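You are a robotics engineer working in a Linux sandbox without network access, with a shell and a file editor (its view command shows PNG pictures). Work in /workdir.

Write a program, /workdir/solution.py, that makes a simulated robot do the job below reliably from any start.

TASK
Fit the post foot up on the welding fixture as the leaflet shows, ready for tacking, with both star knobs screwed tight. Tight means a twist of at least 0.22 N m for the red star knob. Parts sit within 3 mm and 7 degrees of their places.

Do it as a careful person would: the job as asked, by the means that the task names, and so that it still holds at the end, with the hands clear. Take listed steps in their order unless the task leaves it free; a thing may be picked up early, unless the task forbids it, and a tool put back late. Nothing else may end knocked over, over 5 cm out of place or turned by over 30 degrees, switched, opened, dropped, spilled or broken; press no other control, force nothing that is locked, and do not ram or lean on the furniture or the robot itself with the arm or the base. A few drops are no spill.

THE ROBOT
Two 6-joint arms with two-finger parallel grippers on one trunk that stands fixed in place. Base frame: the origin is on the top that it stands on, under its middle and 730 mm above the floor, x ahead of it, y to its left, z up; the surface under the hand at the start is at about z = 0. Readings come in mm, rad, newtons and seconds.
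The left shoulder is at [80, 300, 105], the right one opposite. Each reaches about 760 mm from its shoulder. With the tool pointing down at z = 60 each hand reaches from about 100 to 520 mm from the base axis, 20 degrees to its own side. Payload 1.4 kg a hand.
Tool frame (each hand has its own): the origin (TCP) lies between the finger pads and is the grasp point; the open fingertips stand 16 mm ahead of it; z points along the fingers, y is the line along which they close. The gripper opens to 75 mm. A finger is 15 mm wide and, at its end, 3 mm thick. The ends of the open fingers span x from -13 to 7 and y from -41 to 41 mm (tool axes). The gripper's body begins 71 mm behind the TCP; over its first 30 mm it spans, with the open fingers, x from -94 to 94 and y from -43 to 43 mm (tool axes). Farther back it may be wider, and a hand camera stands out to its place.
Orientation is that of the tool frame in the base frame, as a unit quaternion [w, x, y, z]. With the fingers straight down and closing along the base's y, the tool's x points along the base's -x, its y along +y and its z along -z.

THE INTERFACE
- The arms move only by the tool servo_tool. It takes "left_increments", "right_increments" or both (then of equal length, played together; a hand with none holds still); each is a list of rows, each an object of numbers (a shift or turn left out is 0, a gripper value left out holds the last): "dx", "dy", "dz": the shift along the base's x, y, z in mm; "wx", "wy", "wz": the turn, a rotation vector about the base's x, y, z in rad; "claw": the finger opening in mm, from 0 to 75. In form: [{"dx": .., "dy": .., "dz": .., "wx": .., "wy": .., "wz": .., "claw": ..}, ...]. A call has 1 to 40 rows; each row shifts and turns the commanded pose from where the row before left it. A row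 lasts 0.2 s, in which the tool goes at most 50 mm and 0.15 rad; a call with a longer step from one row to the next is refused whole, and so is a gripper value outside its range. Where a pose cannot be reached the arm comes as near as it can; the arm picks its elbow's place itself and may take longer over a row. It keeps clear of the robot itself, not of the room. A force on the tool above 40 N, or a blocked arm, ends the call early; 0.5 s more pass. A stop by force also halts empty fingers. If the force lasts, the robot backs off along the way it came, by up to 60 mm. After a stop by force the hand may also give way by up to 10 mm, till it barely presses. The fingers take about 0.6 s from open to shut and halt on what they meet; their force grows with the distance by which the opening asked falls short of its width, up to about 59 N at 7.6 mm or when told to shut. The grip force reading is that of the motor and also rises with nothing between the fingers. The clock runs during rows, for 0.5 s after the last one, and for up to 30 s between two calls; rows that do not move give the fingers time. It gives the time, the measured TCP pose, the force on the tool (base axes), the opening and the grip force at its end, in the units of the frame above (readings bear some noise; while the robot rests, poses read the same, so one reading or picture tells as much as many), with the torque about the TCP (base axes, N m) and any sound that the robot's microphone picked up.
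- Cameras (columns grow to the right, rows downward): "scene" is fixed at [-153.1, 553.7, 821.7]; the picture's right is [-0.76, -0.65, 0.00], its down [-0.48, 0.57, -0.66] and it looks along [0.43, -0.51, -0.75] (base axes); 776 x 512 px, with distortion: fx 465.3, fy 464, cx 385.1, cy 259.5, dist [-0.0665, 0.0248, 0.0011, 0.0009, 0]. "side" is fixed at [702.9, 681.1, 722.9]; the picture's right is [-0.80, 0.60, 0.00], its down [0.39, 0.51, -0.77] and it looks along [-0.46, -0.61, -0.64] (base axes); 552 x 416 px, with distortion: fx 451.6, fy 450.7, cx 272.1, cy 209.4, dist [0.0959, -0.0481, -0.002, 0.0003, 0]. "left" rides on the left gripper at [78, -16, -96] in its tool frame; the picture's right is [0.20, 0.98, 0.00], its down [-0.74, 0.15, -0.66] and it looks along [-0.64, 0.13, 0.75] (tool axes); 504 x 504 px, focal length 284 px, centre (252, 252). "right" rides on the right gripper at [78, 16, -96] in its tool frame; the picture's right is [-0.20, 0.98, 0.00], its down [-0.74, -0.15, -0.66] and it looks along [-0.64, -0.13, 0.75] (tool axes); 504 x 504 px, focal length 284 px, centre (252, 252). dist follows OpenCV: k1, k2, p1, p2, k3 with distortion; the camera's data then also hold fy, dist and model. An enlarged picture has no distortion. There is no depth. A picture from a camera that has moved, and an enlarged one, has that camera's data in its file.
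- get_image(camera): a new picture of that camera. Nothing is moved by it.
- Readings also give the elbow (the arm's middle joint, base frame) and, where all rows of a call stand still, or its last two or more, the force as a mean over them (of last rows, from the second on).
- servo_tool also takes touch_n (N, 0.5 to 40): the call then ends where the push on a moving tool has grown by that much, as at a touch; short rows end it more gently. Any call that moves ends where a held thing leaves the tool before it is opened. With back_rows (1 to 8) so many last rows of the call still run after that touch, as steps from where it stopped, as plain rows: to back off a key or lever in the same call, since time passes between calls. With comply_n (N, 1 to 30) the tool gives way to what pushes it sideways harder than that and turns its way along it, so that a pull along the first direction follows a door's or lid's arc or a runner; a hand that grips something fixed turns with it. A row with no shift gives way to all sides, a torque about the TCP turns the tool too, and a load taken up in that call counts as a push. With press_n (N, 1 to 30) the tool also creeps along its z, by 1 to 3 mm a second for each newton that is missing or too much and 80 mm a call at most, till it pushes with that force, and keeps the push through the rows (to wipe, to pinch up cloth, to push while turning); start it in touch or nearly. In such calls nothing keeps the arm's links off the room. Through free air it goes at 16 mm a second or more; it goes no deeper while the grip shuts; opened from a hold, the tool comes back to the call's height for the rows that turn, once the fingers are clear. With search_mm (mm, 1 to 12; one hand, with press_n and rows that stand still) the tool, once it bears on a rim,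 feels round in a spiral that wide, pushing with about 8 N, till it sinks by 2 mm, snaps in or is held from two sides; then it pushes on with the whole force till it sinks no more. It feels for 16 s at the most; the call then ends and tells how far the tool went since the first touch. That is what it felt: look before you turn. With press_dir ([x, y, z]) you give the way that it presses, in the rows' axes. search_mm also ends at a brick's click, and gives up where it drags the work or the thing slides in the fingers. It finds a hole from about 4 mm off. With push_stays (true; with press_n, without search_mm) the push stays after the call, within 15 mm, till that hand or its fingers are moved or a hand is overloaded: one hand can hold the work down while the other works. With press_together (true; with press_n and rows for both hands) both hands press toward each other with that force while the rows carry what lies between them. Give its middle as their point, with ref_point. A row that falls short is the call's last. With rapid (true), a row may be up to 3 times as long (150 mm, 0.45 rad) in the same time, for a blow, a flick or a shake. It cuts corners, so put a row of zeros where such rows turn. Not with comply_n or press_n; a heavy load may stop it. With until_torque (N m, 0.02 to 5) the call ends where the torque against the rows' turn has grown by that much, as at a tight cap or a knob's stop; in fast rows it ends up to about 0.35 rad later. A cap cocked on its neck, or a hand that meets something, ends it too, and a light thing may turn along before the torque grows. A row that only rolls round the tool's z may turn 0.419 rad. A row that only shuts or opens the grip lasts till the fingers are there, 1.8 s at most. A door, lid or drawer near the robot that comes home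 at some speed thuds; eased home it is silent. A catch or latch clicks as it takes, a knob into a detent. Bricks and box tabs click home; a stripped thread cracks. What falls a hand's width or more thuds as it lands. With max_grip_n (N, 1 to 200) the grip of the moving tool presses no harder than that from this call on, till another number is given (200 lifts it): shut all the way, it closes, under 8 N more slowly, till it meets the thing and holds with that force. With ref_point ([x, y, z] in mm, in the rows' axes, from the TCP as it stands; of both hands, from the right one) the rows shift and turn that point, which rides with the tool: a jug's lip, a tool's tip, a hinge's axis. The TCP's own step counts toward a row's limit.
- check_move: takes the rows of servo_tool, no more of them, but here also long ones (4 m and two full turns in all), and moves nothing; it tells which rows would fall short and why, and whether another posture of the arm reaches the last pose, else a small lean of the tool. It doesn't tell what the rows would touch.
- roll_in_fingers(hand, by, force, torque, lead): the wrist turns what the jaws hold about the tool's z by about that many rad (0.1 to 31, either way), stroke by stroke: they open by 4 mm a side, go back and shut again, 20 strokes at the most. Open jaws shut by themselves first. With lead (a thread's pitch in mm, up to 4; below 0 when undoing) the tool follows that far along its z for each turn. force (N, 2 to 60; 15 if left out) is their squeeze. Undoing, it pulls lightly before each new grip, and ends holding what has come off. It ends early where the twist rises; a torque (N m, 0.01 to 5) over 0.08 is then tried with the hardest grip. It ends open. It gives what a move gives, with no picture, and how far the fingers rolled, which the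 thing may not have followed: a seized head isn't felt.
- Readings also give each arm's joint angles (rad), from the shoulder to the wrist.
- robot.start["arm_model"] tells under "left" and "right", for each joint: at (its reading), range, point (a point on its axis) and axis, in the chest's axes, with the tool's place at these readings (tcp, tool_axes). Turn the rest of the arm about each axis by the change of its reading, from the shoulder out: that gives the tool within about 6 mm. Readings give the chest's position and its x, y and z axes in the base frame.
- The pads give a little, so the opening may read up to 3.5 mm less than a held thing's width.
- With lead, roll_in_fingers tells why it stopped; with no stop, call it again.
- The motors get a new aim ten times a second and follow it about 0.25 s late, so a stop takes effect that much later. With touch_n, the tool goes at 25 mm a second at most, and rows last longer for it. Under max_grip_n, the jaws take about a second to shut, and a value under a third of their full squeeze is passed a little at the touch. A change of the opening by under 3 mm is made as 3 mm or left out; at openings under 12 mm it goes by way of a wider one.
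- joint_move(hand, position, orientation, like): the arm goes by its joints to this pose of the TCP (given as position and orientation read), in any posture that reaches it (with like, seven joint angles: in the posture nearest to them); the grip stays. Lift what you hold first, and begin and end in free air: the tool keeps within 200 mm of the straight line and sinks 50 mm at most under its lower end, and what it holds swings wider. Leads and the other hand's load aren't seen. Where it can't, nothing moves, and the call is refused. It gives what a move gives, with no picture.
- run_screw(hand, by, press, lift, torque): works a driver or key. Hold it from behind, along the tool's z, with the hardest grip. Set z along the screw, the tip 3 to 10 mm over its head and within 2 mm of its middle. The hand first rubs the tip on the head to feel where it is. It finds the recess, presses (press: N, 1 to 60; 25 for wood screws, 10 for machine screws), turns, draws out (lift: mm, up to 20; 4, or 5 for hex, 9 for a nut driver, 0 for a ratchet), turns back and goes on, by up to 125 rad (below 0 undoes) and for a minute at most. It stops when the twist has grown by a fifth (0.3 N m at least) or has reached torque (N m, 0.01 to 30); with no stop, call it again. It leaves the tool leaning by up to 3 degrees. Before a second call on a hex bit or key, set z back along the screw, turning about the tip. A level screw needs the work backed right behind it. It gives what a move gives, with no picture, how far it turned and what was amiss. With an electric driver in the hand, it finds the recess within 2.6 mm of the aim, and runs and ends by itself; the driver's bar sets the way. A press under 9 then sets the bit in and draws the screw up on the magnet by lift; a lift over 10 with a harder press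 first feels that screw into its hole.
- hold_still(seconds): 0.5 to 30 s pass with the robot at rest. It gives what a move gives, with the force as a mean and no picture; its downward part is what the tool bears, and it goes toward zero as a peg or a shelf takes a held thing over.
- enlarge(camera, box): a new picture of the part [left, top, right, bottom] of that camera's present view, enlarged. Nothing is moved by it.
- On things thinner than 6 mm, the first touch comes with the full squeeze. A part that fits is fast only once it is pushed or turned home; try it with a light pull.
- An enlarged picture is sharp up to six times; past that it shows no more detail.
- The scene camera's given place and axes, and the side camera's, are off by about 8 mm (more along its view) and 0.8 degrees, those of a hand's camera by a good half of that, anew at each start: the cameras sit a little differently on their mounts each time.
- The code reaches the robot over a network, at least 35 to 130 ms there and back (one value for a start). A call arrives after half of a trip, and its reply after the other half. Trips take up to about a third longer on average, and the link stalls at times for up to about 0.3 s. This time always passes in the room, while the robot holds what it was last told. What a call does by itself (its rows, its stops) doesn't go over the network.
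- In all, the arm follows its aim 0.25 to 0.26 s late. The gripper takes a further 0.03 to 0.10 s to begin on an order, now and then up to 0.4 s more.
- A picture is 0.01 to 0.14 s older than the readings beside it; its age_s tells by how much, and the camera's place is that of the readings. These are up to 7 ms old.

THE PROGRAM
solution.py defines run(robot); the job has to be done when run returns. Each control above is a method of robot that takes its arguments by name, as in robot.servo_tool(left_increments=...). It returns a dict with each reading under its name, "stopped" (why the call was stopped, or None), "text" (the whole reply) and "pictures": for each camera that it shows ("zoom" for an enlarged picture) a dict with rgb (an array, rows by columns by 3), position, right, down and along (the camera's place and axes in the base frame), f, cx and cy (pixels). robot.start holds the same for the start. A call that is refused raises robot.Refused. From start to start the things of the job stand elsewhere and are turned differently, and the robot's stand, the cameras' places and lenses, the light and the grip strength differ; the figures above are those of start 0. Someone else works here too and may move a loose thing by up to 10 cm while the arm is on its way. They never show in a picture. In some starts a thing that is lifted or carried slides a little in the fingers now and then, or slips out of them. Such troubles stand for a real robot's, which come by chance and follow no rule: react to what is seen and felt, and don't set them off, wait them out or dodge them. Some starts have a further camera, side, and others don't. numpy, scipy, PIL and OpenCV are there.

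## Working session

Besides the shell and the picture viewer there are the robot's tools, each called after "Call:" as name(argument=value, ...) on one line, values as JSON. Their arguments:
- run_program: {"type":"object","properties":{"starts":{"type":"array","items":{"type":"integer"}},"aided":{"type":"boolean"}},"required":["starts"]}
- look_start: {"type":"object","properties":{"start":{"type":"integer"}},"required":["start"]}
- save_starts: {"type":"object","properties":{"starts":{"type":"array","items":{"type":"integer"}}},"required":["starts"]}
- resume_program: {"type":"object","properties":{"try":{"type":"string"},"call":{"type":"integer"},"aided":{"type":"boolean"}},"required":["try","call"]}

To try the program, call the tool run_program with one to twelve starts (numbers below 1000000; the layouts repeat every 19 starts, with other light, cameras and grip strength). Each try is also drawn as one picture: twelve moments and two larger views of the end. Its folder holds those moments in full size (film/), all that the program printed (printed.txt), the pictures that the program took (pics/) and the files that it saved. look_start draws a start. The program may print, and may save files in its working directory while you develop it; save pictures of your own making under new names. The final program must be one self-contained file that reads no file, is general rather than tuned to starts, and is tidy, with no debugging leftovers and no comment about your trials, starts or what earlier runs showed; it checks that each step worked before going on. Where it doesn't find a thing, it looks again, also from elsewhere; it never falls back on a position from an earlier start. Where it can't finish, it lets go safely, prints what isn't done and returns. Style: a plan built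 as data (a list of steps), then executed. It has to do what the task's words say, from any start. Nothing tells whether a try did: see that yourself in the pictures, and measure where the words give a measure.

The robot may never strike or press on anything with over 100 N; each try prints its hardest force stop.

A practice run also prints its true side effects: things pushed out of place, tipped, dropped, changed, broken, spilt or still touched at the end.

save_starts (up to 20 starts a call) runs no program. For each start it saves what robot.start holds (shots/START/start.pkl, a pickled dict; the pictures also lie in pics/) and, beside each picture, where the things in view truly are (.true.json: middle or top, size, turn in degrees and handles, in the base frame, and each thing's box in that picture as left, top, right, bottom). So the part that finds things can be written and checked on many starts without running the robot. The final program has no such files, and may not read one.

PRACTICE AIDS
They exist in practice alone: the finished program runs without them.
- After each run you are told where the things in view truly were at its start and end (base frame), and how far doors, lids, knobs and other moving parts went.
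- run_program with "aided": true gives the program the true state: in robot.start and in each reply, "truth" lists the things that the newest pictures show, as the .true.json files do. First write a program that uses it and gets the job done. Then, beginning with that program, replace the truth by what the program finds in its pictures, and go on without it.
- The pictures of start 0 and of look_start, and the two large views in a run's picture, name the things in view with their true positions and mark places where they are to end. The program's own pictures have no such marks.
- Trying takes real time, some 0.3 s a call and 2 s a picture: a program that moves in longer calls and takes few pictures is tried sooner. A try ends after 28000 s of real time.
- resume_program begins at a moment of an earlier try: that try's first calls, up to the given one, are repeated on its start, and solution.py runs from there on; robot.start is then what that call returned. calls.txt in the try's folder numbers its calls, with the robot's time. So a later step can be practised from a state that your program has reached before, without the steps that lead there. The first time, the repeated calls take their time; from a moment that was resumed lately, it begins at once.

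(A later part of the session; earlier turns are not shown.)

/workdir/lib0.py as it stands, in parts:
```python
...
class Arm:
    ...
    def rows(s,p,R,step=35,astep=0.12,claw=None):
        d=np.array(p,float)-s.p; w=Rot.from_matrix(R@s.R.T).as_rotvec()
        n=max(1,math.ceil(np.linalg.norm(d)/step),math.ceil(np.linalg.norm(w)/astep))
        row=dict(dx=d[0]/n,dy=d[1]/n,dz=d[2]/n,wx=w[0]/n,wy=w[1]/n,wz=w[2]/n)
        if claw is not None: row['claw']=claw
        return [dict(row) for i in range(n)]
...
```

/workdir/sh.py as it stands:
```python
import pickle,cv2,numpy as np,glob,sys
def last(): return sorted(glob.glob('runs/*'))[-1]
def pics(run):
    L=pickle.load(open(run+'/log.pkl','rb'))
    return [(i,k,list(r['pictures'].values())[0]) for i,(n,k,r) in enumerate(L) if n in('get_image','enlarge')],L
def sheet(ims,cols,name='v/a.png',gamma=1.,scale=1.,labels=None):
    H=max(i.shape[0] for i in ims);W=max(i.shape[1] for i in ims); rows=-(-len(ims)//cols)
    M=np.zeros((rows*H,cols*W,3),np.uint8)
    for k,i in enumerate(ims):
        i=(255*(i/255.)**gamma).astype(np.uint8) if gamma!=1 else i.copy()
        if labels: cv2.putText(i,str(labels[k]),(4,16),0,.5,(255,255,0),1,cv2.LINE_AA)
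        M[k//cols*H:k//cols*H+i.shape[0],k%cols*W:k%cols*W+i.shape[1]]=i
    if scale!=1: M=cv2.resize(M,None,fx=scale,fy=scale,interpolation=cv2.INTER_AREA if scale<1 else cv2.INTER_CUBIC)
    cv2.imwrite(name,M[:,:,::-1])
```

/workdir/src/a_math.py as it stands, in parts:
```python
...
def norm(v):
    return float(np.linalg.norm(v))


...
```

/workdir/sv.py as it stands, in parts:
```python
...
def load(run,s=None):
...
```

Call:
run_program(starts=[110,111,112,113,114,115,116,117,118,119])

```text
start 110: the program ran to its end; ended at 1885 s after 650 calls; force stops 2, the hardest at 40 N; side effects: none; picture: runs/042_start110/film.png
truly, at the start (base frame, mm): slotted sole plate middle [420.0, -220.0, 18.0], turned -90.0 degrees; crown plate middle [420.0, -360.0, 17.0], turned -90.0 degrees; socket pipe middle [430.0, -24.0, 43.0], turned -68.0 degrees; rest bar middle [363.0, 529.0, 14.0], turned -174.0 degrees; locating pin middle [167.0, 5.0, 24.0], turned 127.0 degrees; heel post middle [215.0, 126.0, 21.0], turned -56.0 degrees; clamp strap middle [468.0, 278.0, 6.0], turned 112.0 degrees; gusset plate middle [272.0, -379.0, 31.0], turned -90.0 degrees; cheek plate middle [272.0, -230.0, 40.0], turned -90.0 degrees; web plate middle [272.0, -308.0, 36.0], turned -90.0 degrees; rest bar middle [263.0, 215.0, 16.0], turned -91.0 degrees; locating pin middle [227.0, 244.0, 10.0], turned -63.0 degrees; heel post middle [456.0, 233.0, 10.0], turned 113.0 degrees; clamp strap middle [510.0, 454.0, 6.0], turned 11.0 degrees; gusset plate middle [328.0, -379.0, 31.0], turned -90.0 degrees; cheek plate middle [328.0, -230.0, 40.0], turned -90.0 degrees
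truly, at the end (base frame, mm): slotted sole plate middle [305.0, 35.0, 42.0], turned -89.0 degrees; crown plate middle [304.0, 35.0, 99.0], turned 90.0 degrees; socket pipe middle [304.0, 35.0, 88.0], turned -69.0 degrees; rest bar middle [305.0, 65.0, 24.0], turned 90.0 degrees; locating pin middle [305.0, -25.0, 35.0], turned 152.0 degrees; heel post middle [305.0, -85.0, 32.0], turned 139.0 degrees; clamp strap middle [306.0, -63.0, 52.0], turned -92.0 degrees; gusset plate middle [306.0, 1.0, 58.0], turned -90.0 degrees; cheek plate middle [290.0, 35.0, 67.0], turned -90.0 degrees; web plate middle [305.0, 18.0, 75.0], turned 1.0 degrees; rest bar middle [305.0, 5.0, 25.0], turned 90.0 degrees; locating pin middle [305.0, 95.0, 35.0], turned 82.0 degrees; heel post middle [305.0, 155.0, 32.0], turned -4.0 degrees; clamp strap middle [306.0, 134.0, 52.0], turned 90.0 degrees; cheek plate middle [320.0, 35.0, 67.0], turned -90.0 degrees; web plate middle [305.0, 53.0, 75.0], turned 0.0 degrees
While fitting the rest bar at (0, -30): the left arm was stopped in row 6 (left hand): the force on the tool passed its limit at 40 N (the readings are from after the stop); the commanded pose is now the measured one.
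While fitting the rest bar at (0, -30): the left arm was stopped in row 6 (left hand): the force on the tool passed its limit at 40 N (the readings are from after the stop); the commanded pose is now the measured one.

start 111: the program ran to its end; ended at 1957 s after 733 calls; force stops 0; side effects: none; picture: runs/042_start111/film.png
truly, at the start (base frame, mm): slotted sole plate middle [320.0, -70.0, 18.0], turned -90.0 degrees; crown plate middle [323.0, -212.0, 17.0], turned -85.0 degrees; socket pipe middle [321.0, 130.0, 43.0], turned -71.0 degrees; rest bar middle [51.0, 458.0, 14.0], turned -137.0 degrees; locating pin middle [401.0, 447.0, 24.0], turned -17.0 degrees; heel post middle [369.0, 186.0, 21.0], turned 180.0 degrees; clamp strap middle [498.0, 428.0, 6.0], turned 171.0 degrees; gusset plate middle [172.0, -229.0, 31.0], turned -90.0 degrees; cheek plate middle [172.0, -80.0, 40.0], turned -90.0 degrees; web plate middle [172.0, -158.0, 36.0], turned -90.0 degrees; rest bar middle [130.0, 650.0, 14.0], turned 9.0 degrees; locating pin middle [322.0, 604.0, 24.0], turned 86.0 degrees; heel post middle [414.0, 248.0, 21.0], turned 29.0 degrees; clamp strap middle [320.0, 303.0, 6.0], turned -98.0 degrees; gusset plate middle [228.0, -229.0, 31.0], turned -90.0 degrees; cheek plate middle [228.0, -80.0, 40.0], turned -90.0 degrees
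truly, at the end (base frame, mm): slotted sole plate middle [205.0, 185.0, 42.0], turned -90.0 degrees; crown plate middle [204.0, 186.0, 99.0], turned -90.0 degrees; socket pipe middle [204.0, 186.0, 88.0], turned -86.0 degrees; rest bar middle [205.0, 155.0, 25.0], turned 90.0 degrees; locating pin middle [205.0, 125.0, 35.0], turned -147.0 degrees; heel post middle [205.0, 65.0, 32.0], turned 134.0 degrees; clamp strap middle [206.0, 283.0, 52.0], turned 90.0 degrees; gusset plate middle [205.0, 151.0, 58.0], turned -90.0 degrees; cheek plate middle [190.0, 185.0, 67.0], turned -90.0 degrees; web plate middle [204.0, 168.0, 75.0], turned -180.0 degrees; rest bar middle [205.0, 215.0, 24.0], turned -90.0 degrees; locating pin middle [205.0, 245.0, 35.0], turned -34.0 degrees; heel post middle [205.0, 305.0, 32.0], turned 180.0 degrees; clamp strap middle [206.0, 86.0, 52.0], turned -90.0 degrees; gusset plate middle [205.0, 220.0, 58.0], turned 90.0 degrees; cheek plate middle [220.0, 186.0, 67.0], turned -90.0 degrees
While fitting the clamp strap at (0, -90): the left arm was stopped in row 5 (left hand): the held thing left the tool; the commanded pose is now the measured one.

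start 112: the program ran to its end; ended at 1956 s after 666 calls; force stops 0; side effects: none; picture: runs/042_start112/film.png
truly, at the start (base frame, mm): slotted sole plate middle [420.0, -70.0, 18.0], turned -90.0 degrees; crown plate middle [423.0, -212.0, 17.0], turned -86.0 degrees; socket pipe middle [472.0, 201.0, 43.0], turned -127.0 degrees; rest bar middle [372.0, 396.0, 8.0], turned -7.0 degrees; locating pin middle [501.0, 477.0, 24.0], turned -75.0 degrees; heel post middle [420.0, 220.0, 21.0], turned 122.0 degrees; clamp strap middle [139.0, 421.0, 6.0], turned -111.0 degrees; gusset plate middle [272.0, -229.0, 31.0], turned -90.0 degrees; cheek plate middle [272.0, -80.0, 40.0], turned -90.0 degrees; web plate middle [272.0, -158.0, 36.0], turned -90.0 degrees; rest bar middle [487.0, 335.0, 14.0], turned 54.0 degrees; locating pin middle [461.0, 540.0, 24.0], turned -21.0 degrees; heel post middle [239.0, 406.0, 21.0], turned -79.0 degrees; clamp strap middle [356.0, 686.0, 6.0], turned 23.0 degrees; gusset plate middle [328.0, -229.0, 31.0], turned -90.0 degrees; cheek plate middle [328.0, -80.0, 40.0], turned -90.0 degrees
truly, at the end (base frame, mm): slotted sole plate middle [306.0, 185.0, 42.0], turned -90.0 degrees; crown plate middle [305.0, 185.0, 99.0], turned -90.0 degrees; socket pipe middle [305.0, 185.0, 88.0], turned -143.0 degrees; rest bar middle [305.0, 215.0, 24.0], turned -90.0 degrees; locating pin middle [305.0, 125.0, 35.0], turned -176.0 degrees; heel post middle [305.0, 65.0, 32.0], turned 16.0 degrees; clamp strap middle [306.0, 86.0, 52.0], turned -90.0 degrees; gusset plate middle [306.0, 151.0, 58.0], turned -90.0 degrees; cheek plate middle [291.0, 186.0, 67.0], turned -90.0 degrees; web plate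 middle [306.0, 168.0, 75.0], turned 179.0 degrees; rest bar middle [305.0, 155.0, 25.0], turned 90.0 degrees; locating pin middle [305.0, 245.0, 35.0], turned -152.0 degrees; heel post middle [305.0, 305.0, 32.0], turned -64.0 degrees; clamp strap middle [306.0, 283.0, 52.0], turned 89.0 degrees; gusset plate middle [306.0, 220.0, 58.0], turned 90.0 degrees; cheek plate middle [321.0, 186.0, 67.0], turned -90.0 degrees

start 113: the program ran to its end; ended at 1804 s after 622 calls; force stops 0; side effects: none; picture: runs/042_start113/film.png
truly, at the start (base frame, mm): slotted sole plate middle [420.0, -170.0, 18.0], turned -90.0 degrees; crown plate middle [420.0, -310.0, 17.0], turned -90.0 degrees; socket pipe middle [469.0, -32.0, 43.0], turned -89.0 degrees; rest bar middle [148.0, 101.0, 14.0], turned -126.0 degrees; locating pin middle [394.0, 203.0, 24.0], turned -38.0 degrees; heel post middle [461.0, 247.0, 21.0], turned 42.0 degrees; clamp strap middle [446.0, 80.0, 6.0], turned -44.0 degrees; gusset plate middle [272.0, -329.0, 31.0], turned -90.0 degrees; cheek plate middle [272.0, -180.0, 40.0], turned -90.0 degrees; web plate middle [272.0, -258.0, 36.0], turned -90.0 degrees; rest bar middle [165.0, 239.0, 14.0], turned -139.0 degrees; locating pin middle [168.0, 433.0, 24.0], turned -2.0 degrees; heel post middle [489.0, 141.0, 21.0], turned -24.0 degrees; clamp strap middle [155.0, 346.0, 6.0], turned -158.0 degrees; gusset plate middle [328.0, -329.0, 31.0], turned -90.0 degrees; cheek plate middle [328.0, -180.0, 40.0], turned -90.0 degrees
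truly, at the end (base frame, mm): slotted sole plate middle [304.0, 85.0, 42.0], turned -90.0 degrees; crown plate middle [304.0, 86.0, 99.0], turned 90.0 degrees; socket pipe middle [304.0, 87.0, 88.0], turned -74.0 degrees; rest bar middle [305.0, 55.0, 25.0], turned -90.0 degrees; locating pin middle [305.0, 25.0, 35.0], turned -129.0 degrees; heel post middle [305.0, 205.0, 32.0], turned -33.0 degrees; clamp strap middle [306.0, -14.0, 52.0], turned -91.0 degrees; gusset plate middle [305.0, 51.0, 59.0], turned -89.0 degrees; cheek plate middle [290.0, 85.0, 67.0], turned -90.0 degrees; web plate middle [305.0, 69.0, 76.0], turned 0.0 degrees; rest bar middle [305.0, 115.0, 24.0], turned 90.0 degrees; locating pin middle [305.0, 145.0, 35.0], turned -169.0 degrees; heel post middle [305.0, -35.0, 32.0], turned -85.0 degrees; clamp strap middle [305.0, 185.0, 52.0], turned 91.0 degrees; gusset plate middle [305.0, 119.0, 58.0], turned 90.0 degrees; cheek plate middle [320.0, 85.0, 67.0], turned -90.0 degrees
While fitting the rest bar at (0, -30): the left arm was stopped in row 4 (left hand): the held thing left the tool; the commanded pose is now the measured one.

start 114: the program ran to its end; ended at 2195 s after 723 calls; force stops 0; side effects: none; picture: runs/042_start114/film.png
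truly, at the start (base frame, mm): slotted sole plate middle [420.0, -320.0, 18.0], turned -90.0 degrees; crown plate middle [420.0, -460.0, 17.0], turned -90.0 degrees; socket pipe middle [402.0, -62.0, 43.0], turned -85.0 degrees; rest bar middle [190.0, 440.0, 14.0], turned -87.0 degrees; heel post middle [397.0, 32.0, 21.0], turned 91.0 degrees; clamp strap middle [485.0, 299.0, 6.0], turned -63.0 degrees; gusset plate middle [272.0, -479.0, 31.0], turned -90.0 degrees; cheek plate middle [272.0, -330.0, 40.0], turned -90.0 degrees; web plate middle [272.0, -408.0, 36.0], turned -90.0 degrees; rest bar middle [99.0, 24.0, 14.0], turned 115.0 degrees; locating pin middle [150.0, 321.0, 24.0], turned 100.0 degrees; heel post middle [364.0, 427.0, 21.0], turned 104.0 degrees; clamp strap middle [163.0, 111.0, 6.0], turned -154.0 degrees; gusset plate middle [328.0, -479.0, 31.0], turned -90.0 degrees; cheek plate middle [328.0, -330.0, 40.0], turned -90.0 degrees; web plate middle [328.0, -408.0, 36.0], turned -90.0 degrees
truly, at the end (base frame, mm): slotted sole plate middle [305.0, -64.0, 42.0], turned -89.0 degrees; crown plate middle [306.0, -64.0, 99.0], turned 91.0 degrees; socket pipe middle [306.0, -63.0, 89.0], turned -85.0 degrees; rest bar middle [305.0, -35.0, 24.0], turned -90.0 degrees; heel post middle [305.0, -185.0, 32.0], turned -179.0 degrees; clamp strap middle [306.0, 34.0, 52.0], turned 90.0 degrees; gusset plate middle [306.0, -99.0, 59.0], turned -90.0 degrees; cheek plate middle [290.0, -64.0, 67.0], turned 90.0 degrees; web plate middle [306.0, -81.0, 75.0], turned 0.0 degrees; rest bar middle [305.0, -95.0, 25.0], turned -90.0 degrees; locating pin middle [305.0, -5.0, 35.0], turned -81.0 degrees; heel post middle [305.0, 55.0, 32.0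], turned -16.0 degrees; clamp strap middle [306.0, -163.0, 52.0], turned -91.0 degrees; gusset plate middle [305.0, -30.0, 58.0], turned 91.0 degrees; cheek plate middle [320.0, -64.0, 67.0], turned 90.0 degrees; web plate middle [306.0, -47.0, 75.0], turned 0.0 degrees
While fitting the rest bar at (0, -30): the left arm was stopped in row 4 (left hand): the held thing left the tool; the commanded pose is now the measured one.
While fitting the locating pin at (0, 60): the left arm was stopped in row 13 (left hand): the held thing left the tool; the commanded pose is now the measured one.
While fitting the locating pin at (0, 60): the left arm was stopped in row 5 (left hand): the held thing left the tool; the commanded pose is now the measured one.
While fitting the locating pin at (0, 60): the left arm was stopped in row 18 (left hand): the held thing left the tool; the commanded pose is now the measured one.

start 115: the program ran to its end; ended at 1739 s after 604 calls; force stops 0; side effects: none; picture: runs/042_start115/film.png
truly, at the start (base frame, mm): slotted sole plate middle [420.0, -320.0, 18.0], turned -90.0 degrees; crown plate middle [420.0, -460.0, 17.0], turned -90.0 degrees; socket pipe middle [449.0, -160.0, 43.0], turned -118.0 degrees; rest bar middle [147.0, 328.0, 14.0], turned 152.0 degrees; locating pin middle [181.0, -4.0, 24.0], turned -81.0 degrees; heel post middle [531.0, 271.0, 21.0], turned 177.0 degrees; clamp strap middle [427.0, 91.0, 8.0], turned 62.0 degrees; gusset plate middle [272.0, -479.0, 31.0], turned -90.0 degrees; cheek plate middle [272.0, -330.0, 40.0], turned -90.0 degrees; web plate middle [272.0, -408.0, 36.0], turned -90.0 degrees; rest bar middle [140.0, 105.0, 14.0], turned 32.0 degrees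; locating pin middle [333.0, 117.0, 24.0], turned 31.0 degrees; heel post middle [478.0, 97.0, 21.0], turned 153.0 degrees; clamp strap middle [446.0, -45.0, 6.0], turned 114.0 degrees; gusset plate middle [328.0, -479.0, 31.0], turned -90.0 degrees; cheek plate middle [328.0, -330.0, 40.0], turned -90.0 degrees
truly, at the end (base frame, mm): slotted sole plate middle [305.0, -65.0, 42.0], turned -89.0 degrees; crown plate middle [305.0, -64.0, 99.0], turned 91.0 degrees; socket pipe middle [305.0, -64.0, 88.0], turned -87.0 degrees; rest bar middle [305.0, -35.0, 24.0], turned -90.0 degrees; locating pin middle [305.0, -125.0, 35.0], turned -64.0 degrees; heel post middle [305.0, 55.0, 32.0], turned 86.0 degrees; clamp strap middle [305.0, 33.0, 52.0], turned 90.0 degrees; gusset plate middle [305.0, -99.0, 58.0], turned -89.0 degrees; cheek plate middle [289.0, -65.0, 67.0], turned 91.0 degrees; web plate middle [305.0, -82.0, 75.0], turned 1.0 degrees; rest bar middle [305.0, -95.0, 25.0], turned -90.0 degrees; locating pin middle [305.0, -5.0, 35.0], turned 33.0 degrees; heel post middle [305.0, -185.0, 32.0], turned -102.0 degrees; clamp strap middle [306.0, -164.0, 52.0], turned -92.0 degrees; gusset plate middle [304.0, -30.0, 58.0], turned 91.0 degrees; cheek plate middle [319.0, -64.0, 67.0], turned 91.0 degrees
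While fitting the star knob at (0, 90): the star knob is not where it was.

start 116: the program ran to its end; ended at 1676 s after 581 calls; force stops 0; side effects: none; picture: runs/042_start116/film.png
truly, at the start (base frame, mm): slotted sole plate middle [420.0, -420.0, 18.0], turned -90.0 degrees; crown plate middle [424.0, -555.0, 17.0], turned -89.0 degrees; socket pipe middle [507.0, -164.0, 43.0], turned -97.0 degrees; rest bar middle [487.0, 96.0, 14.0], turned 41.0 degrees; locating pin middle [190.0, 242.0, 24.0], turned 152.0 degrees; heel post middle [427.0, 279.0, 21.0], turned 147.0 degrees; clamp strap middle [185.0, -3.0, 6.0], turned -30.0 degrees; gusset plate middle [272.0, -579.0, 31.0], turned -90.0 degrees; cheek plate middle [272.0, -430.0, 40.0], turned -90.0 degrees; web plate middle [272.0, -508.0, 36.0], turned -90.0 degrees; rest bar middle [140.0, -111.0, 14.0], turned 154.0 degrees; locating pin middle [398.0, 336.0, 24.0], turned -141.0 degrees; heel post middle [104.0, 40.0, 21.0], turned 171.0 degrees; clamp strap middle [136.0, 124.0, 6.0], turned -4.0 degrees; gusset plate middle [328.0, -579.0, 31.0], turned -90.0 degrees; cheek plate middle [328.0, -430.0, 40.0], turned -90.0 degrees
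truly, at the end (base frame, mm): slotted sole plate middle [305.0, -166.0, 42.0], turned 89.0 degrees; crown plate middle [305.0, -165.0, 99.0], turned 90.0 degrees; socket pipe middle [305.0, -165.0, 88.0], turned -86.0 degrees; rest bar middle [305.0, -135.0, 24.0], turned 90.0 degrees; locating pin middle [305.0, -225.0, 35.0], turned 100.0 degrees; heel post middle [305.0, -45.0, 32.0], turned 57.0 degrees; clamp strap middle [306.0, -264.0, 52.0], turned -91.0 degrees; gusset plate middle [305.0, -199.0, 58.0], turned -91.0 degrees; cheek plate middle [290.0, -166.0, 67.0], turned 89.0 degrees; web plate middle [305.0, -182.0, 75.0], turned 0.0 degrees; rest bar middle [305.0, -195.0, 25.0], turned 90.0 degrees; locating pin middle [305.0, -105.0, 35.0], turned 124.0 degrees; heel post middle [305.0, -285.0, 32.0], turned 20.0 degrees; clamp strap middle [306.0, -66.0, 52.0], turned 90.0 degrees; gusset plate middle [305.0, -131.0, 58.0], turned 90.0 degrees; cheek plate middle [320.0, -166.0, 67.0], turned 89.0 degrees

start 117: the program ran to its end; ended at 1902 s after 626 calls; force stops 0; side effects: none; picture: runs/042_start117/film.png
truly, at the start (base frame, mm): slotted sole plate middle [370.0, -70.0, 18.0], turned -90.0 degrees; crown plate middle [371.0, -208.0, 17.0], turned -86.0 degrees; socket pipe middle [348.0, 94.0, 43.0], turned -59.0 degrees; rest bar middle [428.0, 346.0, 14.0], turned -17.0 degrees; locating pin middle [83.0, 500.0, 24.0], turned 79.0 degrees; heel post middle [470.0, 588.0, 21.0], turned -78.0 degrees; clamp strap middle [332.0, 541.0, 8.0], turned -113.0 degrees; gusset plate middle [222.0, -229.0, 31.0], turned -90.0 degrees; cheek plate middle [222.0, -80.0, 40.0], turned -90.0 degrees; web plate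 middle [222.0, -158.0, 36.0], turned -90.0 degrees; rest bar middle [160.0, 554.0, 17.0], turned 81.0 degrees; locating pin middle [423.0, 564.0, 24.0], turned -130.0 degrees; heel post middle [412.0, 513.0, 21.0], turned -7.0 degrees; clamp strap middle [125.0, 408.0, 6.0], turned -22.0 degrees; gusset plate middle [278.0, -229.0, 31.0], turned -90.0 degrees; cheek plate middle [278.0, -80.0, 40.0], turned -90.0 degrees
truly, at the end (base frame, mm): slotted sole plate middle [255.0, 185.0, 42.0], turned -89.0 degrees; crown plate middle [254.0, 186.0, 99.0], turned -90.0 degrees; socket pipe middle [255.0, 186.0, 88.0], turned -58.0 degrees; rest bar middle [255.0, 155.0, 25.0], turned -90.0 degrees; locating pin middle [255.0, 125.0, 35.0], turned -114.0 degrees; heel post middle [255.0, 305.0, 32.0], turned -124.0 degrees; clamp strap middle [255.0, 284.0, 52.0], turned 91.0 degrees; gusset plate middle [256.0, 151.0, 58.0], turned -89.0 degrees; cheek plate middle [240.0, 185.0, 67.0], turned -90.0 degrees; web plate middle [255.0, 168.0, 75.0], turned 0.0 degrees; rest bar middle [255.0, 215.0, 24.0], turned -90.0 degrees; locating pin middle [255.0, 245.0, 35.0], turned 169.0 degrees; heel post middle [255.0, 65.0, 32.0], turned -112.0 degrees; clamp strap middle [256.0, 87.0, 52.0], turned -91.0 degrees; gusset plate middle [255.0, 220.0, 58.0], turned 91.0 degrees; cheek plate middle [270.0, 185.0, 67.0], turned -89.0 degrees
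While fitting the locating pin at (0, 60): the left arm was stopped in row 6 (left hand): the held thing left the tool; the commanded pose is now the measured one.
While fitting the gusset plate at (0, 35): the gusset plate does not sit in its place.

start 118: the program ran to its end; ended at 1809 s after 637 calls; force stops 0; side effects: none; picture: runs/042_start118/film.png
truly, at the start (base frame, mm): slotted sole plate middle [420.0, -170.0, 18.0], turned -90.0 degrees; crown plate middle [413.0, -310.0, 17.0], turned -88.0 degrees; socket pipe middle [466.0, 102.0, 43.0], turned -110.0 degrees; rest bar middle [551.0, 391.0, 14.0], turned 4.0 degrees; locating pin middle [499.0, 460.0, 24.0], turned -163.0 degrees; heel post middle [165.0, 341.0, 21.0], turned -16.0 degrees; clamp strap middle [167.0, 271.0, 6.0], turned -92.0 degrees; gusset plate middle [272.0, -329.0, 31.0], turned -90.0 degrees; cheek plate middle [272.0, -180.0, 40.0], turned -90.0 degrees; web plate middle [272.0, -258.0, 36.0], turned -90.0 degrees; rest bar middle [571.0, 318.0, 14.0], turned -88.0 degrees; locating pin middle [311.0, 600.0, 24.0], turned -142.0 degrees; heel post middle [226.0, 415.0, 21.0], turned -55.0 degrees; clamp strap middle [330.0, 298.0, 8.0], turned 19.0 degrees; gusset plate middle [328.0, -329.0, 31.0], turned -90.0 degrees; cheek plate middle [328.0, -180.0, 40.0], turned -90.0 degrees
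truly, at the end (base frame, mm): slotted sole plate middle [305.0, 85.0, 42.0], turned -89.0 degrees; crown plate middle [304.0, 85.0, 99.0], turned 90.0 degrees; socket pipe middle [304.0, 84.0, 88.0], turned -125.0 degrees; rest bar middle [305.0, 115.0, 24.0], turned 90.0 degrees; locating pin middle [305.0, 25.0, 35.0], turned 102.0 degrees; heel post middle [305.0, -35.0, 32.0], turned 134.0 degrees; clamp strap middle [306.0, -13.0, 52.0], turned -92.0 degrees; gusset plate middle [305.0, 51.0, 58.0], turned -91.0 degrees; cheek plate middle [290.0, 85.0, 67.0], turned -90.0 degrees; web plate middle [305.0, 68.0, 75.0], turned 0.0 degrees; rest bar middle [305.0, 55.0, 25.0], turned -90.0 degrees; locating pin middle [305.0, 145.0, 35.0], turned 127.0 degrees; heel post middle [305.0, 205.0, 32.0], turned -144.0 degrees; clamp strap middle [306.0, 184.0, 52.0], turned 91.0 degrees; gusset plate middle [305.0, 119.0, 58.0], turned 91.0 degrees; cheek plate middle [320.0, 85.0, 67.0], turned -90.0 degrees
While fitting the clamp strap at (0, -90): the clamp strap is not where it was.

start 119: the program ran to its end; ended at 1969 s after 659 calls; force stops 0; side effects: none; picture: runs/042_start119/film.png
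truly, at the start (base frame, mm): slotted sole plate middle [420.0, -420.0, 18.0], turned -90.0 degrees; crown plate middle [420.0, -560.0, 17.0], turned -90.0 degrees; socket pipe middle [473.0, -139.0, 43.0], turned -96.0 degrees; rest bar middle [381.0, 300.0, 14.0], turned 54.0 degrees; locating pin middle [96.0, 95.0, 24.0], turned -121.0 degrees; heel post middle [276.0, 325.0, 21.0], turned -127.0 degrees; clamp strap middle [421.0, 196.0, 10.0], turned -8.0 degrees; gusset plate middle [272.0, -579.0, 31.0], turned -90.0 degrees; cheek plate middle [272.0, -430.0, 40.0], turned -90.0 degrees; web plate middle [272.0, -508.0, 36.0], turned -90.0 degrees; rest bar middle [110.0, 26.0, 14.0], turned -116.0 degrees; locating pin middle [88.0, -106.0, 24.0], turned 78.0 degrees; heel post middle [443.0, -76.0, 21.0], turned 58.0 degrees; clamp strap middle [487.0, 6.0, 6.0], turned -78.0 degrees; gusset plate middle [328.0, -579.0, 31.0], turned -90.0 degrees; cheek plate middle [328.0, -430.0, 40.0], turned -90.0 degrees
truly, at the end (base frame, mm): slotted sole plate middle [305.0, -164.0, 42.0], turned 91.0 degrees; crown plate middle [304.0, -164.0, 99.0], turned 91.0 degrees; socket pipe middle [304.0, -164.0, 88.0], turned -82.0 degrees; rest bar middle [305.0, -135.0, 24.0], turned -90.0 degrees; locating pin middle [305.0, -105.0, 35.0], turned -123.0 degrees; heel post middle [305.0, -45.0, 32.0], turned 128.0 degrees; clamp strap middle [306.0, -66.0, 52.0], turned 90.0 degrees; gusset plate middle [305.0, -198.0, 58.0], turned -90.0 degrees; cheek plate middle [289.0, -164.0, 67.0], turned 91.0 degrees; web plate middle [305.0, -181.0, 75.0], turned -180.0 degrees; rest bar middle [305.0, -195.0, 25.0], turned -90.0 degrees; locating pin middle [305.0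, -225.0, 35.0], turned 97.0 degrees; heel post middle [305.0, -285.0, 32.0], turned -47.0 degrees; clamp strap middle [306.0, -263.0, 52.0], turned -90.0 degrees; gusset plate middle [304.0, -130.0, 58.0], turned 90.0 degrees; cheek plate middle [320.0, -163.0, 67.0], turned 91.0 degrees
While fitting the star knob at (0, 90): the left arm fell short of its aim.
While fitting the star knob at (0, -90): the star knob is not where it was.
```

```bash
cd /workdir; cp solution.py solution_042.py; ls runs/042_start110 | head; ls runs/042_start110/pics | wc -l; ls runs/042_start110/pics | sed -n '60,66p'; sed -n '1,3p' runs/042_start110/calls.txt | cut -c1-300; grep -n -i "force\|stop" runs/042_start110/calls.txt | cut -c1-260 | head
```

```text
calls.txt
film
film.png
pics
printed.txt
solution.py
312
096_right.png
100_right.json
100_right.png
102_right.json
102_right.png
105_right.json
105_right.png
1 2.7 s servo_tool
2 8.1 s servo_tool
3 8.2 s get_image
```

View /workdir/runs/042_start110/film.png

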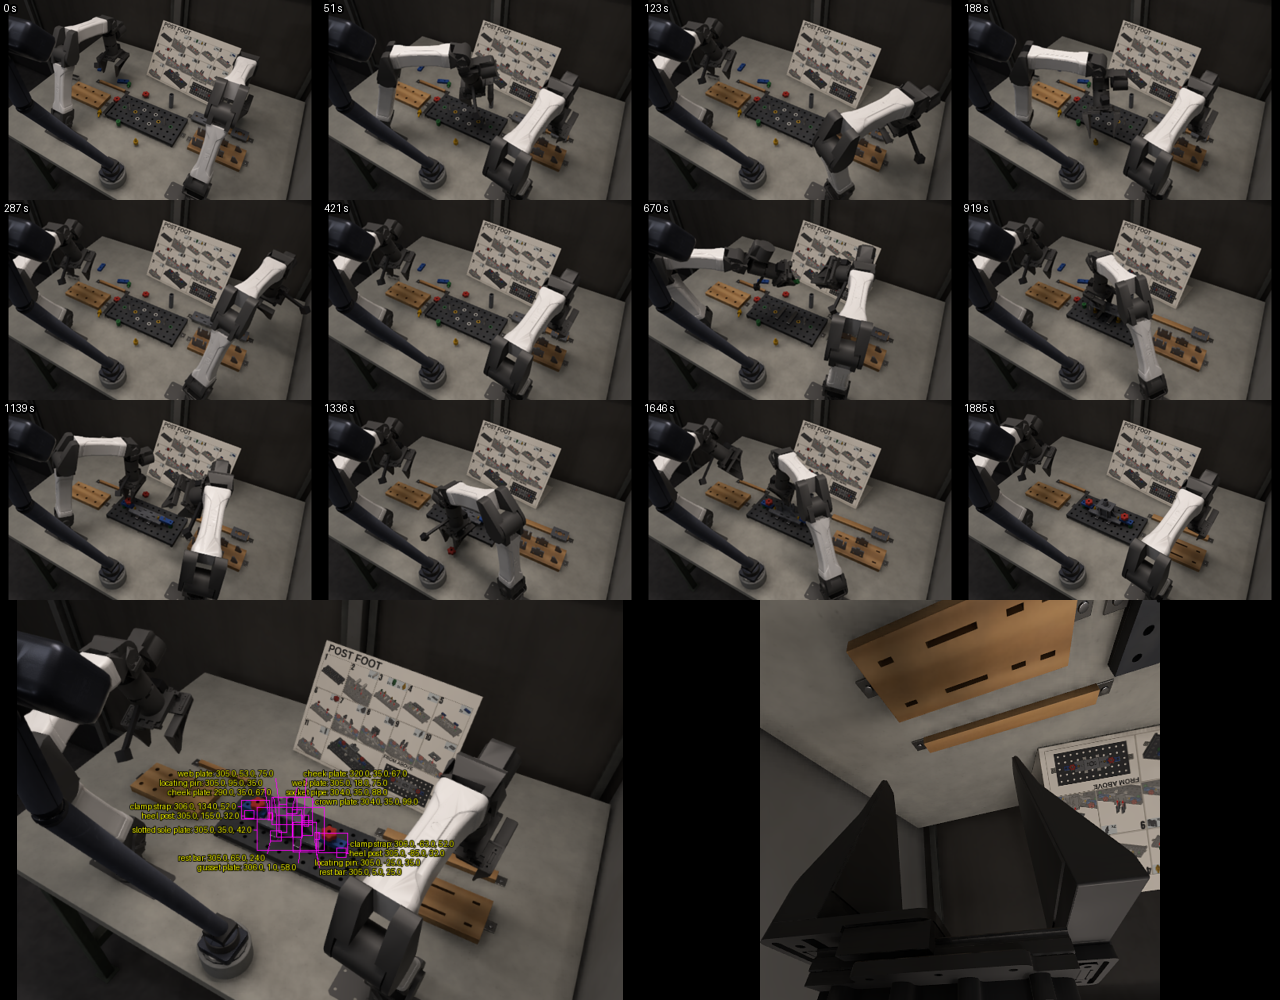

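```bash
cd /workdir && awk '$2>425 && $2<640' runs/042_start110/calls.txt | awk '{printf "%s:%s:%s ", $1,$2,substr($4,1,3)}'; echo; python3 - <<'EOF'
from sh import *
import glob,os
ims=[];lab=[]
for r in sorted(glob.glob('runs/042_start*')):
    fs=sorted(glob.glob(r+'/film/*'))
    ps=sorted(glob.glob(r+'/pics/*.png'))
    if r.endswith('110'): print([os.path.basename(f) for f in fs])
    ims.append(cv2.resize(cv2.imread(ps[-1])[:,:,::-1],(268,268),interpolation=cv2.INTER_AREA)); lab.append(r[-3:])
sheet(ims,5,labels=lab)
EOF
```

```text
104:428.8:ser 105:428.9:enl 106:450.3:ser 107:450.4:enl 108:455.1:ser 109:457.1:ser 110:458.6:ser 111:465.6:ser 112:467.4:ser 113:470.5:ser 114:470.6:enl 115:470.7:enl 116:472.8:ser 117:474.6:ser 118:476.4:ser 119:478.2:ser 120:482.2:ser 121:483.4:ser 122:485.0:ser 123:485.2:enl 124:485.3:enl 125:492.2:ser 126:492.2:enl 127:497.2:ser 128:501.6:ser 129:503.0:ser 130:504.4:ser 131:509.5:ser 132:511.3:ser 133:512.8:ser 134:512.9:enl 135:512.9:enl 136:515.1:ser 137:517.5:ser 138:519.3:ser 139:519.5:enl 140:519.6:enl 141:521.7:ser 142:523.5:ser 143:526.6:ser 144:535.3:ser 145:540.5:ser 146:541.7:ser 147:543.9:ser 148:552.2:ser 149:552.3:get 150:559.3:ser 151:559.4:get 152:564.8:ser 153:564.9:get 154:570.4:ser 155:578.8:ser 156:578.9:get 157:589.6:ser 158:590.8:ser 159:590.8:enl 160:595.6:ser 161:597.6:ser 162:599.0:ser 163:603.8:ser 164:605.6:ser 165:609.9:ser 166:610.0:enl 167:610.1:enl 168:612.3:ser 169:614.4:ser 170:616.4:ser 171:620.4:ser 172:621.6:ser 173:623.2:ser 174:623.4:enl 175:623.5:enl 176:635.6:ser 177:636.4:ser 178:636.5:enl 
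['00_0s.png', '01_51s.png', '02_123s.png', '03_188s.png', '04_287s.png', '05_421s.png', '06_670s.png', '07_919s.png', '08_1139s.png', '09_1336s.png', '10_1646s.png', '11_1885s.png']
```

View /workdir/v/a.png

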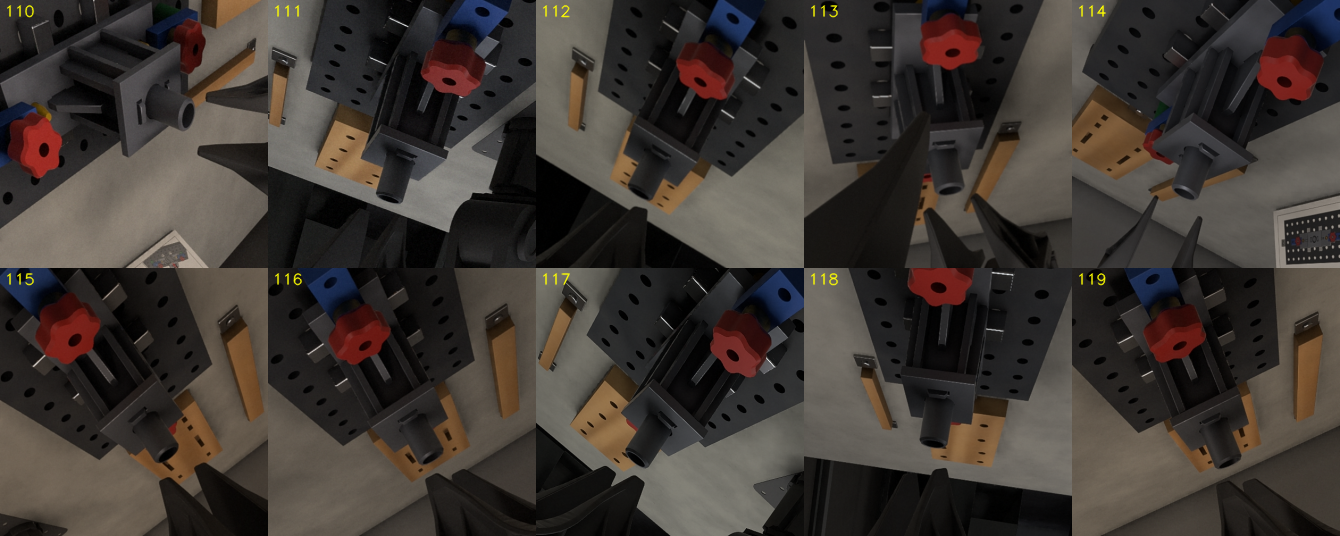

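```bash
cd /workdir && python3 - <<'EOF'
from sh import *
import glob,os
ims=[];lab=[]
for i in (126,134,135,139,140,159):
    p=glob.glob(f'runs/042_start110/pics/{i:03d}_*.png')[0]
    im=cv2.imread(p)[:,:,::-1]; im=(255*(im/255.)**.7).astype(np.uint8)
    ims.append(cv2.resize(im,(440,440),interpolation=cv2.INTER_AREA)); lab.append(os.path.basename(p))
sheet(ims,3,labels=lab)
EOF
```

```text
Traceback (most recent call last):
  File "<stdin>", line 5, in <module>
IndexError: list index out of range
```

View /workdir/v/a.png

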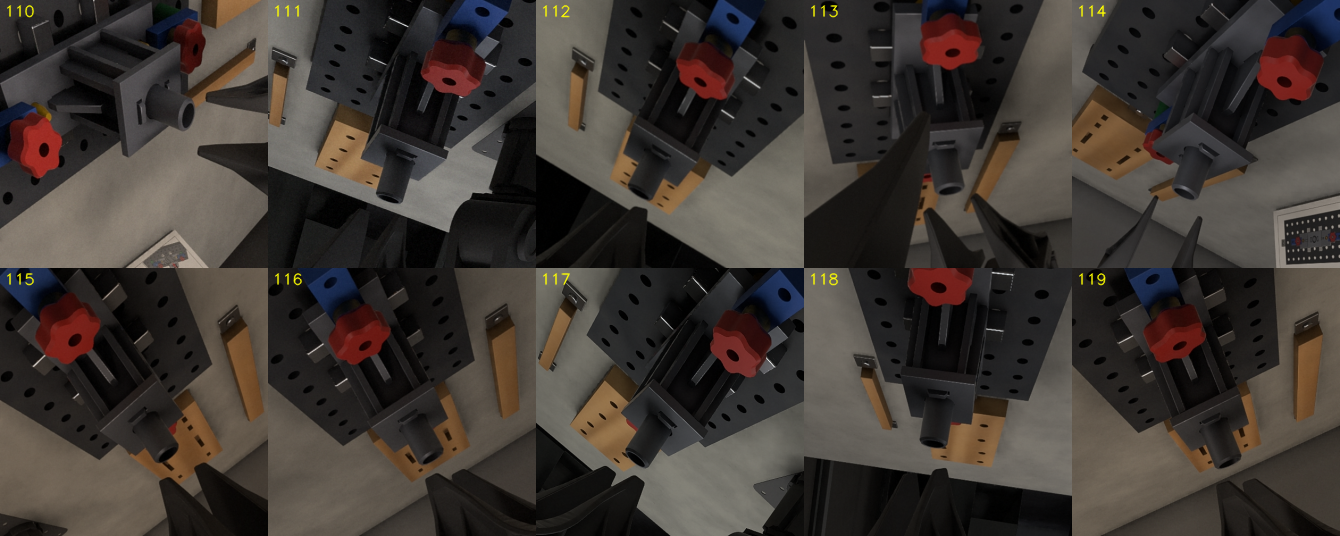

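```bash
cd /workdir && ls runs/042_start110/pics | grep png | awk -F_ '$1>104 && $1<180' | tr '\n' ' '; python3 - <<'EOF'
from sh import *
import glob,os
ps=sorted(glob.glob('runs/042_start110/pics/*.png'))
calls=[int(l.split()[0]) for l in open('runs/042_start110/calls.txt') if 'enl' in l or 'get_im' in l]
ps=[p for p in ps if not os.path.basename(p).startswith('000')]
print(len(ps),len(calls))
ims=[];lab=[]
for i in (126,134,135,139,140,159):
    p=ps[calls.index(i)]
    im=cv2.imread(p)[:,:,::-1]; im=(255*(im/255.)**.7).astype(np.uint8)
    ims.append(cv2.resize(im,(440,440),interpolation=cv2.INTER_AREA)); lab.append(os.path.basename(p))
sheet(ims,3,labels=lab)
EOF
```

```text
105_right.png 107_right.png 109_right.png 113_right.png 116_right.png 120_left.png 123_right.png 126_right.png 130_zoom.png 133_zoom.png 137_zoom.png 140_zoom.png 147_zoom.png 148_zoom.png 157_zoom.png 158_zoom.png 160_zoom.png 169_zoom.png 170_zoom.png 174_zoom.png 175_zoom.png 152 152
```

View /workdir/v/a.png

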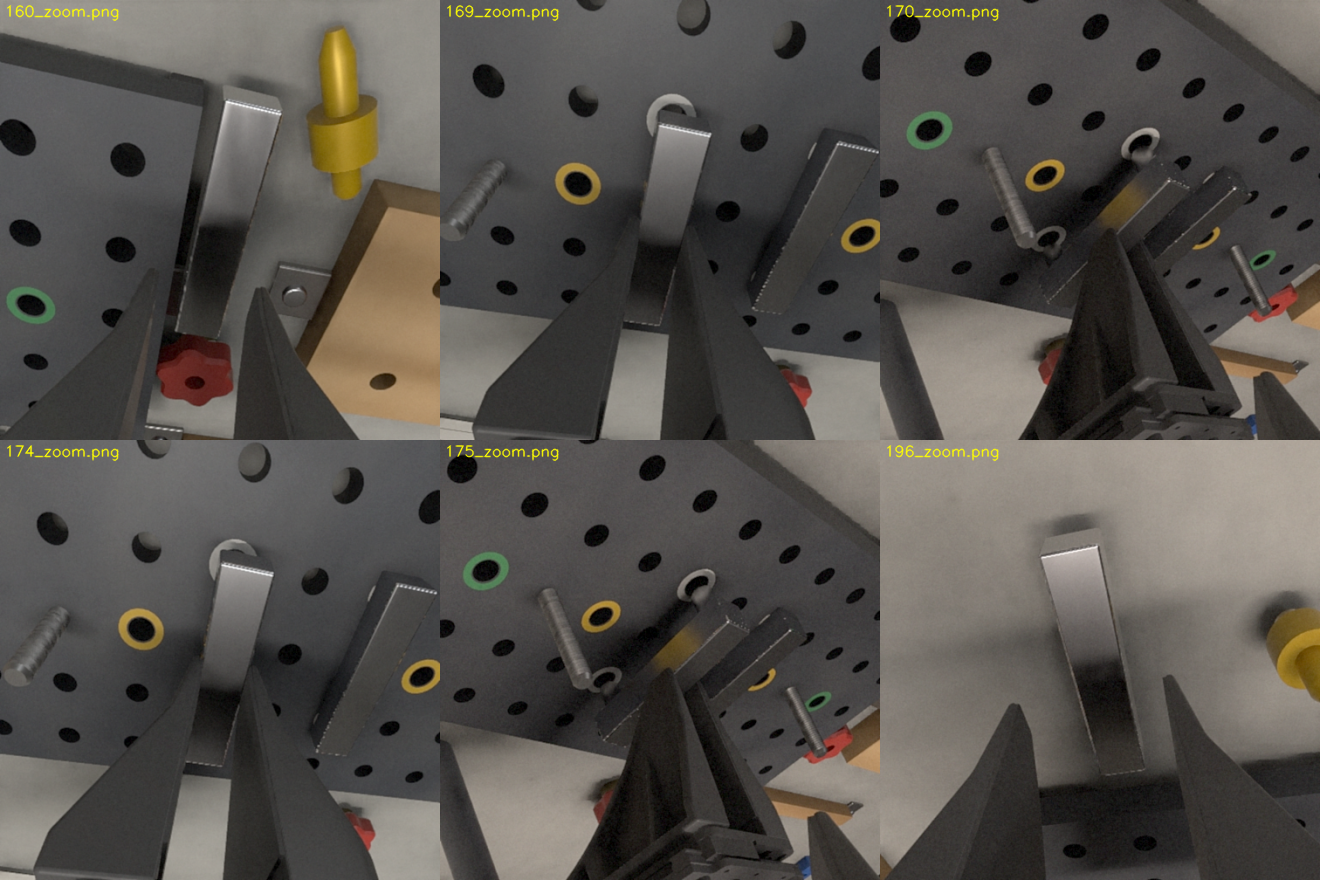

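```bash
cd /workdir && python3 - <<'EOF'
import pickle,glob,numpy as np
F=[];allf=[]
for r in sorted(glob.glob('runs/041_*')+glob.glob('runs/039_*')):
    L=pickle.load(open(r+'/log.pkl','rb'))
    for i,(n,k,rep) in enumerate(L):
        if n!='servo_tool': continue
        h='left' if 'left_increments' in k else 'right'; rows=k[h+'_increments']; f=np.array(rep[h+'_contact_force'])
        allf.append((np.linalg.norm(f),r[5:],i,len(rows),f.round()))
        if len(rows)==6 and 'max_grip_n' not in k: F.append((np.linalg.norm(f),r[5:],i,h,f.round(),np.round(rep[h+'_position'])))
print(len(F),np.percentile([f[0] for f in F],[50,75,90,97,99,100]).round(1))
for f in sorted(F,key=lambda f:-f[0])[:6]: print(f)
print('all'); 
for f in sorted(allf,key=lambda f:-f[0])[:8]: print(f)
EOF
cat runs/042_start110/pics/169_zoom.json | head -c 600; echo; cat runs/042_start110/pics/170_zoom.json | head -c 400; grep -l "force on the tool" runs/0[34]*/notes.txt
```

```text
1400 [ 2.1  5.7  9.6 10.9 11.9 13.2]
(np.float64(13.232157798333574), '041_start101', 273, 'right', array([ 1., -3., 13.]), array([ 302., -260.,   87.]))
(np.float64(12.807029319869617), '039_start22', 182, 'left', array([-0.,  0., 13.]), array([253., 244.,  57.]))
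(np.float64(12.777323663428112), '041_start100', 417, 'right', array([ 2., -0., 13.]), array([ 306., -251.,   88.]))
(np.float64(12.615863030328127), '039_start21', 186, 'right', array([-0., -1., 13.]), array([ 303., -281.,   59.]))
(np.float64(12.464349160706307), '041_start100', 183, 'right', array([-0.,  1., 12.]), array([ 307., -288.,   62.]))
(np.float64(12.406852945046138), '039_start22', 270, 'left', array([-0., -0., 12.]), array([252., 275.,  88.]))
all
(np.float64(18.379336223052235), '039_start21', 584, 22, array([-2., -7., 17.]))
(np.float64(16.957299313275094), '041_start109', 559, 23, array([-2.,  7., 15.]))
(np.float64(14.264992113562489), '039_start30', 421, 3, array([ -4.,   0., -14.]))
(np.float64(13.672600337902077), '041_start107', 383, 3, array([ -4.,  -2., -13.]))
(np.float64(13.601838111078958), '039_start20', 348, 3, array([ -5.,   0., -13.]))
(np.float64(13.232157798333574), '041_start101', 273, 6, array([ 1., -3., 13.]))
(np.float64(13.201893803541974), '041_start106', 345, 3, array([ -4.,  -3., -12.]))
(np.float64(13.158647346897022), '039_start34', 435, 3, array([ -4.,  -3., -12.]))
{"position": [232.4, -4.9, 166.0], "right": [-0.1909, 0.9809, 0.0375], "down": [0.7661, 0.1249, 0.6304], "along": [0.6137, 0.149, -0.7754], "f": 433.6, "cx": 258.1, "cy": 328.4, "age_s": 0.025}
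{"position": [155.2, -282.3, 247.0], "right": [-0.6149, 0.7042, 0.3548], "down": [0.4634, -0.0414, 0.8852], "along": [0.6382, 0.7087, -0.3009], "f": 941.3, "cx": 208.9, "cy": 610.1, "age_s": 0.043}runs/034_start8/notes.txt
runs/039_start21/notes.txt
```

```bash
cd /workdir && for r in 034_start8 039_start21; do grep -a -B1 "TROUBLE.*force on the tool" runs/$r/notes.txt | sed 's/bear [0-9. ]*; //g; s/  */ /g' | cut -c1-420; done; python3 - <<'EOF'
import pickle,numpy as np
for r in ('034_start8','039_start21'):
    L=pickle.load(open(f'runs/{r}/log.pkl','rb'))
    for i,(n,k,rep) in enumerate(L):
        if 'force on the tool passed' in str(rep.get('stopped')):
            for j in (i-3,i-1,i,i+1):
                n,k,rep=L[j]
                if n!='servo_tool': continue
                h='left' if 'left_increments' in k else 'right'; rows=k[h+'_increments']
                print(r,j,h,len(rows),rep[h+'_position'],rep[h+'_contact_force'],rep[h+'_joint angles'],str(rep['stopped'])[:40])
                if j==i: print('   ',[[row.get(x) for x in ('dx','dy','dz')] for row in rows[:8]]); print('   ',rep['text'][:420].replace('\n',' | '))
EOF
```

```text
seat star knob right 0.5; narrow/wide 0.63 0.63; load 0.63 923 [1.4 -0.1 -1.1 -0.1 -0.3 -0.5]; #69; #70; dip [0. 0.] [-0.2 0.6 -0.4] -0.4; STOP stopped in row 10 (right hand): the held thing left the tool; the commanded pose is now the measured one; SHORT []; pull 4.2; dip [ 0. -0.25] [21.4 -5.3 -4.3] -4.3; pull 6.2; dip [ 0. -0.25] [-16.1 0.3 -16.6] -16.6; pull 5.4; STOP stopped in row 6 (right hand): the force on t
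TROUBLE the right arm was stopped: stopped in row 6 (right hand): the force on the tool passed its limit at 40 N (the readings are from after the stop); the commanded pose is now the measured one; patch 80 [137. -6. 9.] knob 0.71; found star knob [135. -4. 11.] -1.0; 
pick star knob right 2.2; seen 0.66 888 [-0.4 1.4 0.0 0.0 0.0 0.1]; #50; STOP stopped in row 11 (right hand): the force on the tool passed its limit at 40 N (the readings are from after the stop); the commanded pose is now the measured one; SHORT []; 
TROUBLE the right arm was stopped in row 11 (right hand): the force on the tool passed its limit at 40 N (the readings are from after the stop); the commanded pose is now the measured one; patch 122 [489. -7. 9.] knob 0.72; found star knob [484. -6. 11.] 1.0; 
034_start8 386 right 10 [273.3, 33.0, 69.7] [-1.8, -3.3, -0.8] [0.911, 0.562, 0.0, 1.321, 1.234, 1.578, 0.981] None
034_start8 388 right 3 [274.2, 32.3, 79.9] [-0.3, -0.8, -0.9] [0.901, 0.394, 0.0, 1.531, 1.201, 1.58, 1.988] None
034_start8 389 right 6 [299.3, 29.5, 85.6] [-0.3, 0.7, 3.1] [0.84, 0.466, 0.0, 1.403, 1.274, 1.567, 1.925] stopped in row 6 (right hand): the force
    [[27.8, -1.1, 24.5], [0.0, -0.0, 0.0], [0.0, -0.0, 0.0], [-1.3, -3.0, -40.4], [-0.2, -0.1, -4.4], [-0.2, -0.2, -4.3]]
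    clock: 1207.2 | left_position: [295.3, 175.9, 296.8] | left_orientation: [0.214, 0.735, -0.521, 0.377] | left_contact_force: [-1.1, 0.2, -0.2] | left_moment: [0.01, 0.0, 0.02] | left_gripper_width: 74.8 | left_finger_force: 0.0 | left_joint angles: [-0.115, -0.428, 0.0, 1.874, 1.316, 0.737, 1.962] | left_elbow: [-28.9, 290.0, 345.0] | right_position: [299.3, 29.5, 85.6] | right_orientation: [-0.002, 0.516, 0.856, -0.001] | right_contact_f
034_start8 390 right 2 [295.2, 28.6, 87.3] [1.0, -0.4, -0.5] [0.841, 0.464, 0.0, 1.403, 1.288, 1.557, 1.916] None
039_start21 312 right 21 [481.1, 6.7, 21.7] [0.1, -1.5, 0.2] [0.702, 1.011, 0.0, 0.733, 1.368, 1.552, -1.97] stopped in row 11 (right hand): the forc
    [[-1.3, 0.4, -6.2], [-1.3, 0.5, -6.2], [-1.4, 0.4, -6.2], [-0.1, -0.0, -5.0], [-0.0, -0.0, -5.0], [-0.1, -0.1, -5.1], [-1.6, -1.1, -8.9], [-0.0, -0.0, 0.0]]
    clock: 994.8 | left_position: [280.6, 179.3, 220.1] | left_orientation: [0.353, 0.837, 0.406, -0.098] | left_contact_force: [0.3, -0.9, -0.5] | left_moment: [0.02, 0.0, 0.0] | left_gripper_width: 75.0 | left_finger_force: 0.0 | left_joint angles: [0.208, -0.415, 0.0, 1.885, 1.333, 0.888, -1.908] | left_elbow: [-25.1, 318.0, 346.0] | right_position: [481.1, 6.7, 21.7] | right_orientation: [-0.018, 0.972, -0.233, 0.001] | right_contact_forc
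039_start21 313 right 7 [483.8, 8.9, 52.7] [1.2, 2.2, -0.1] [0.702, 0.983, 0.0, 0.667, 1.419, 1.552, -1.97] None
```

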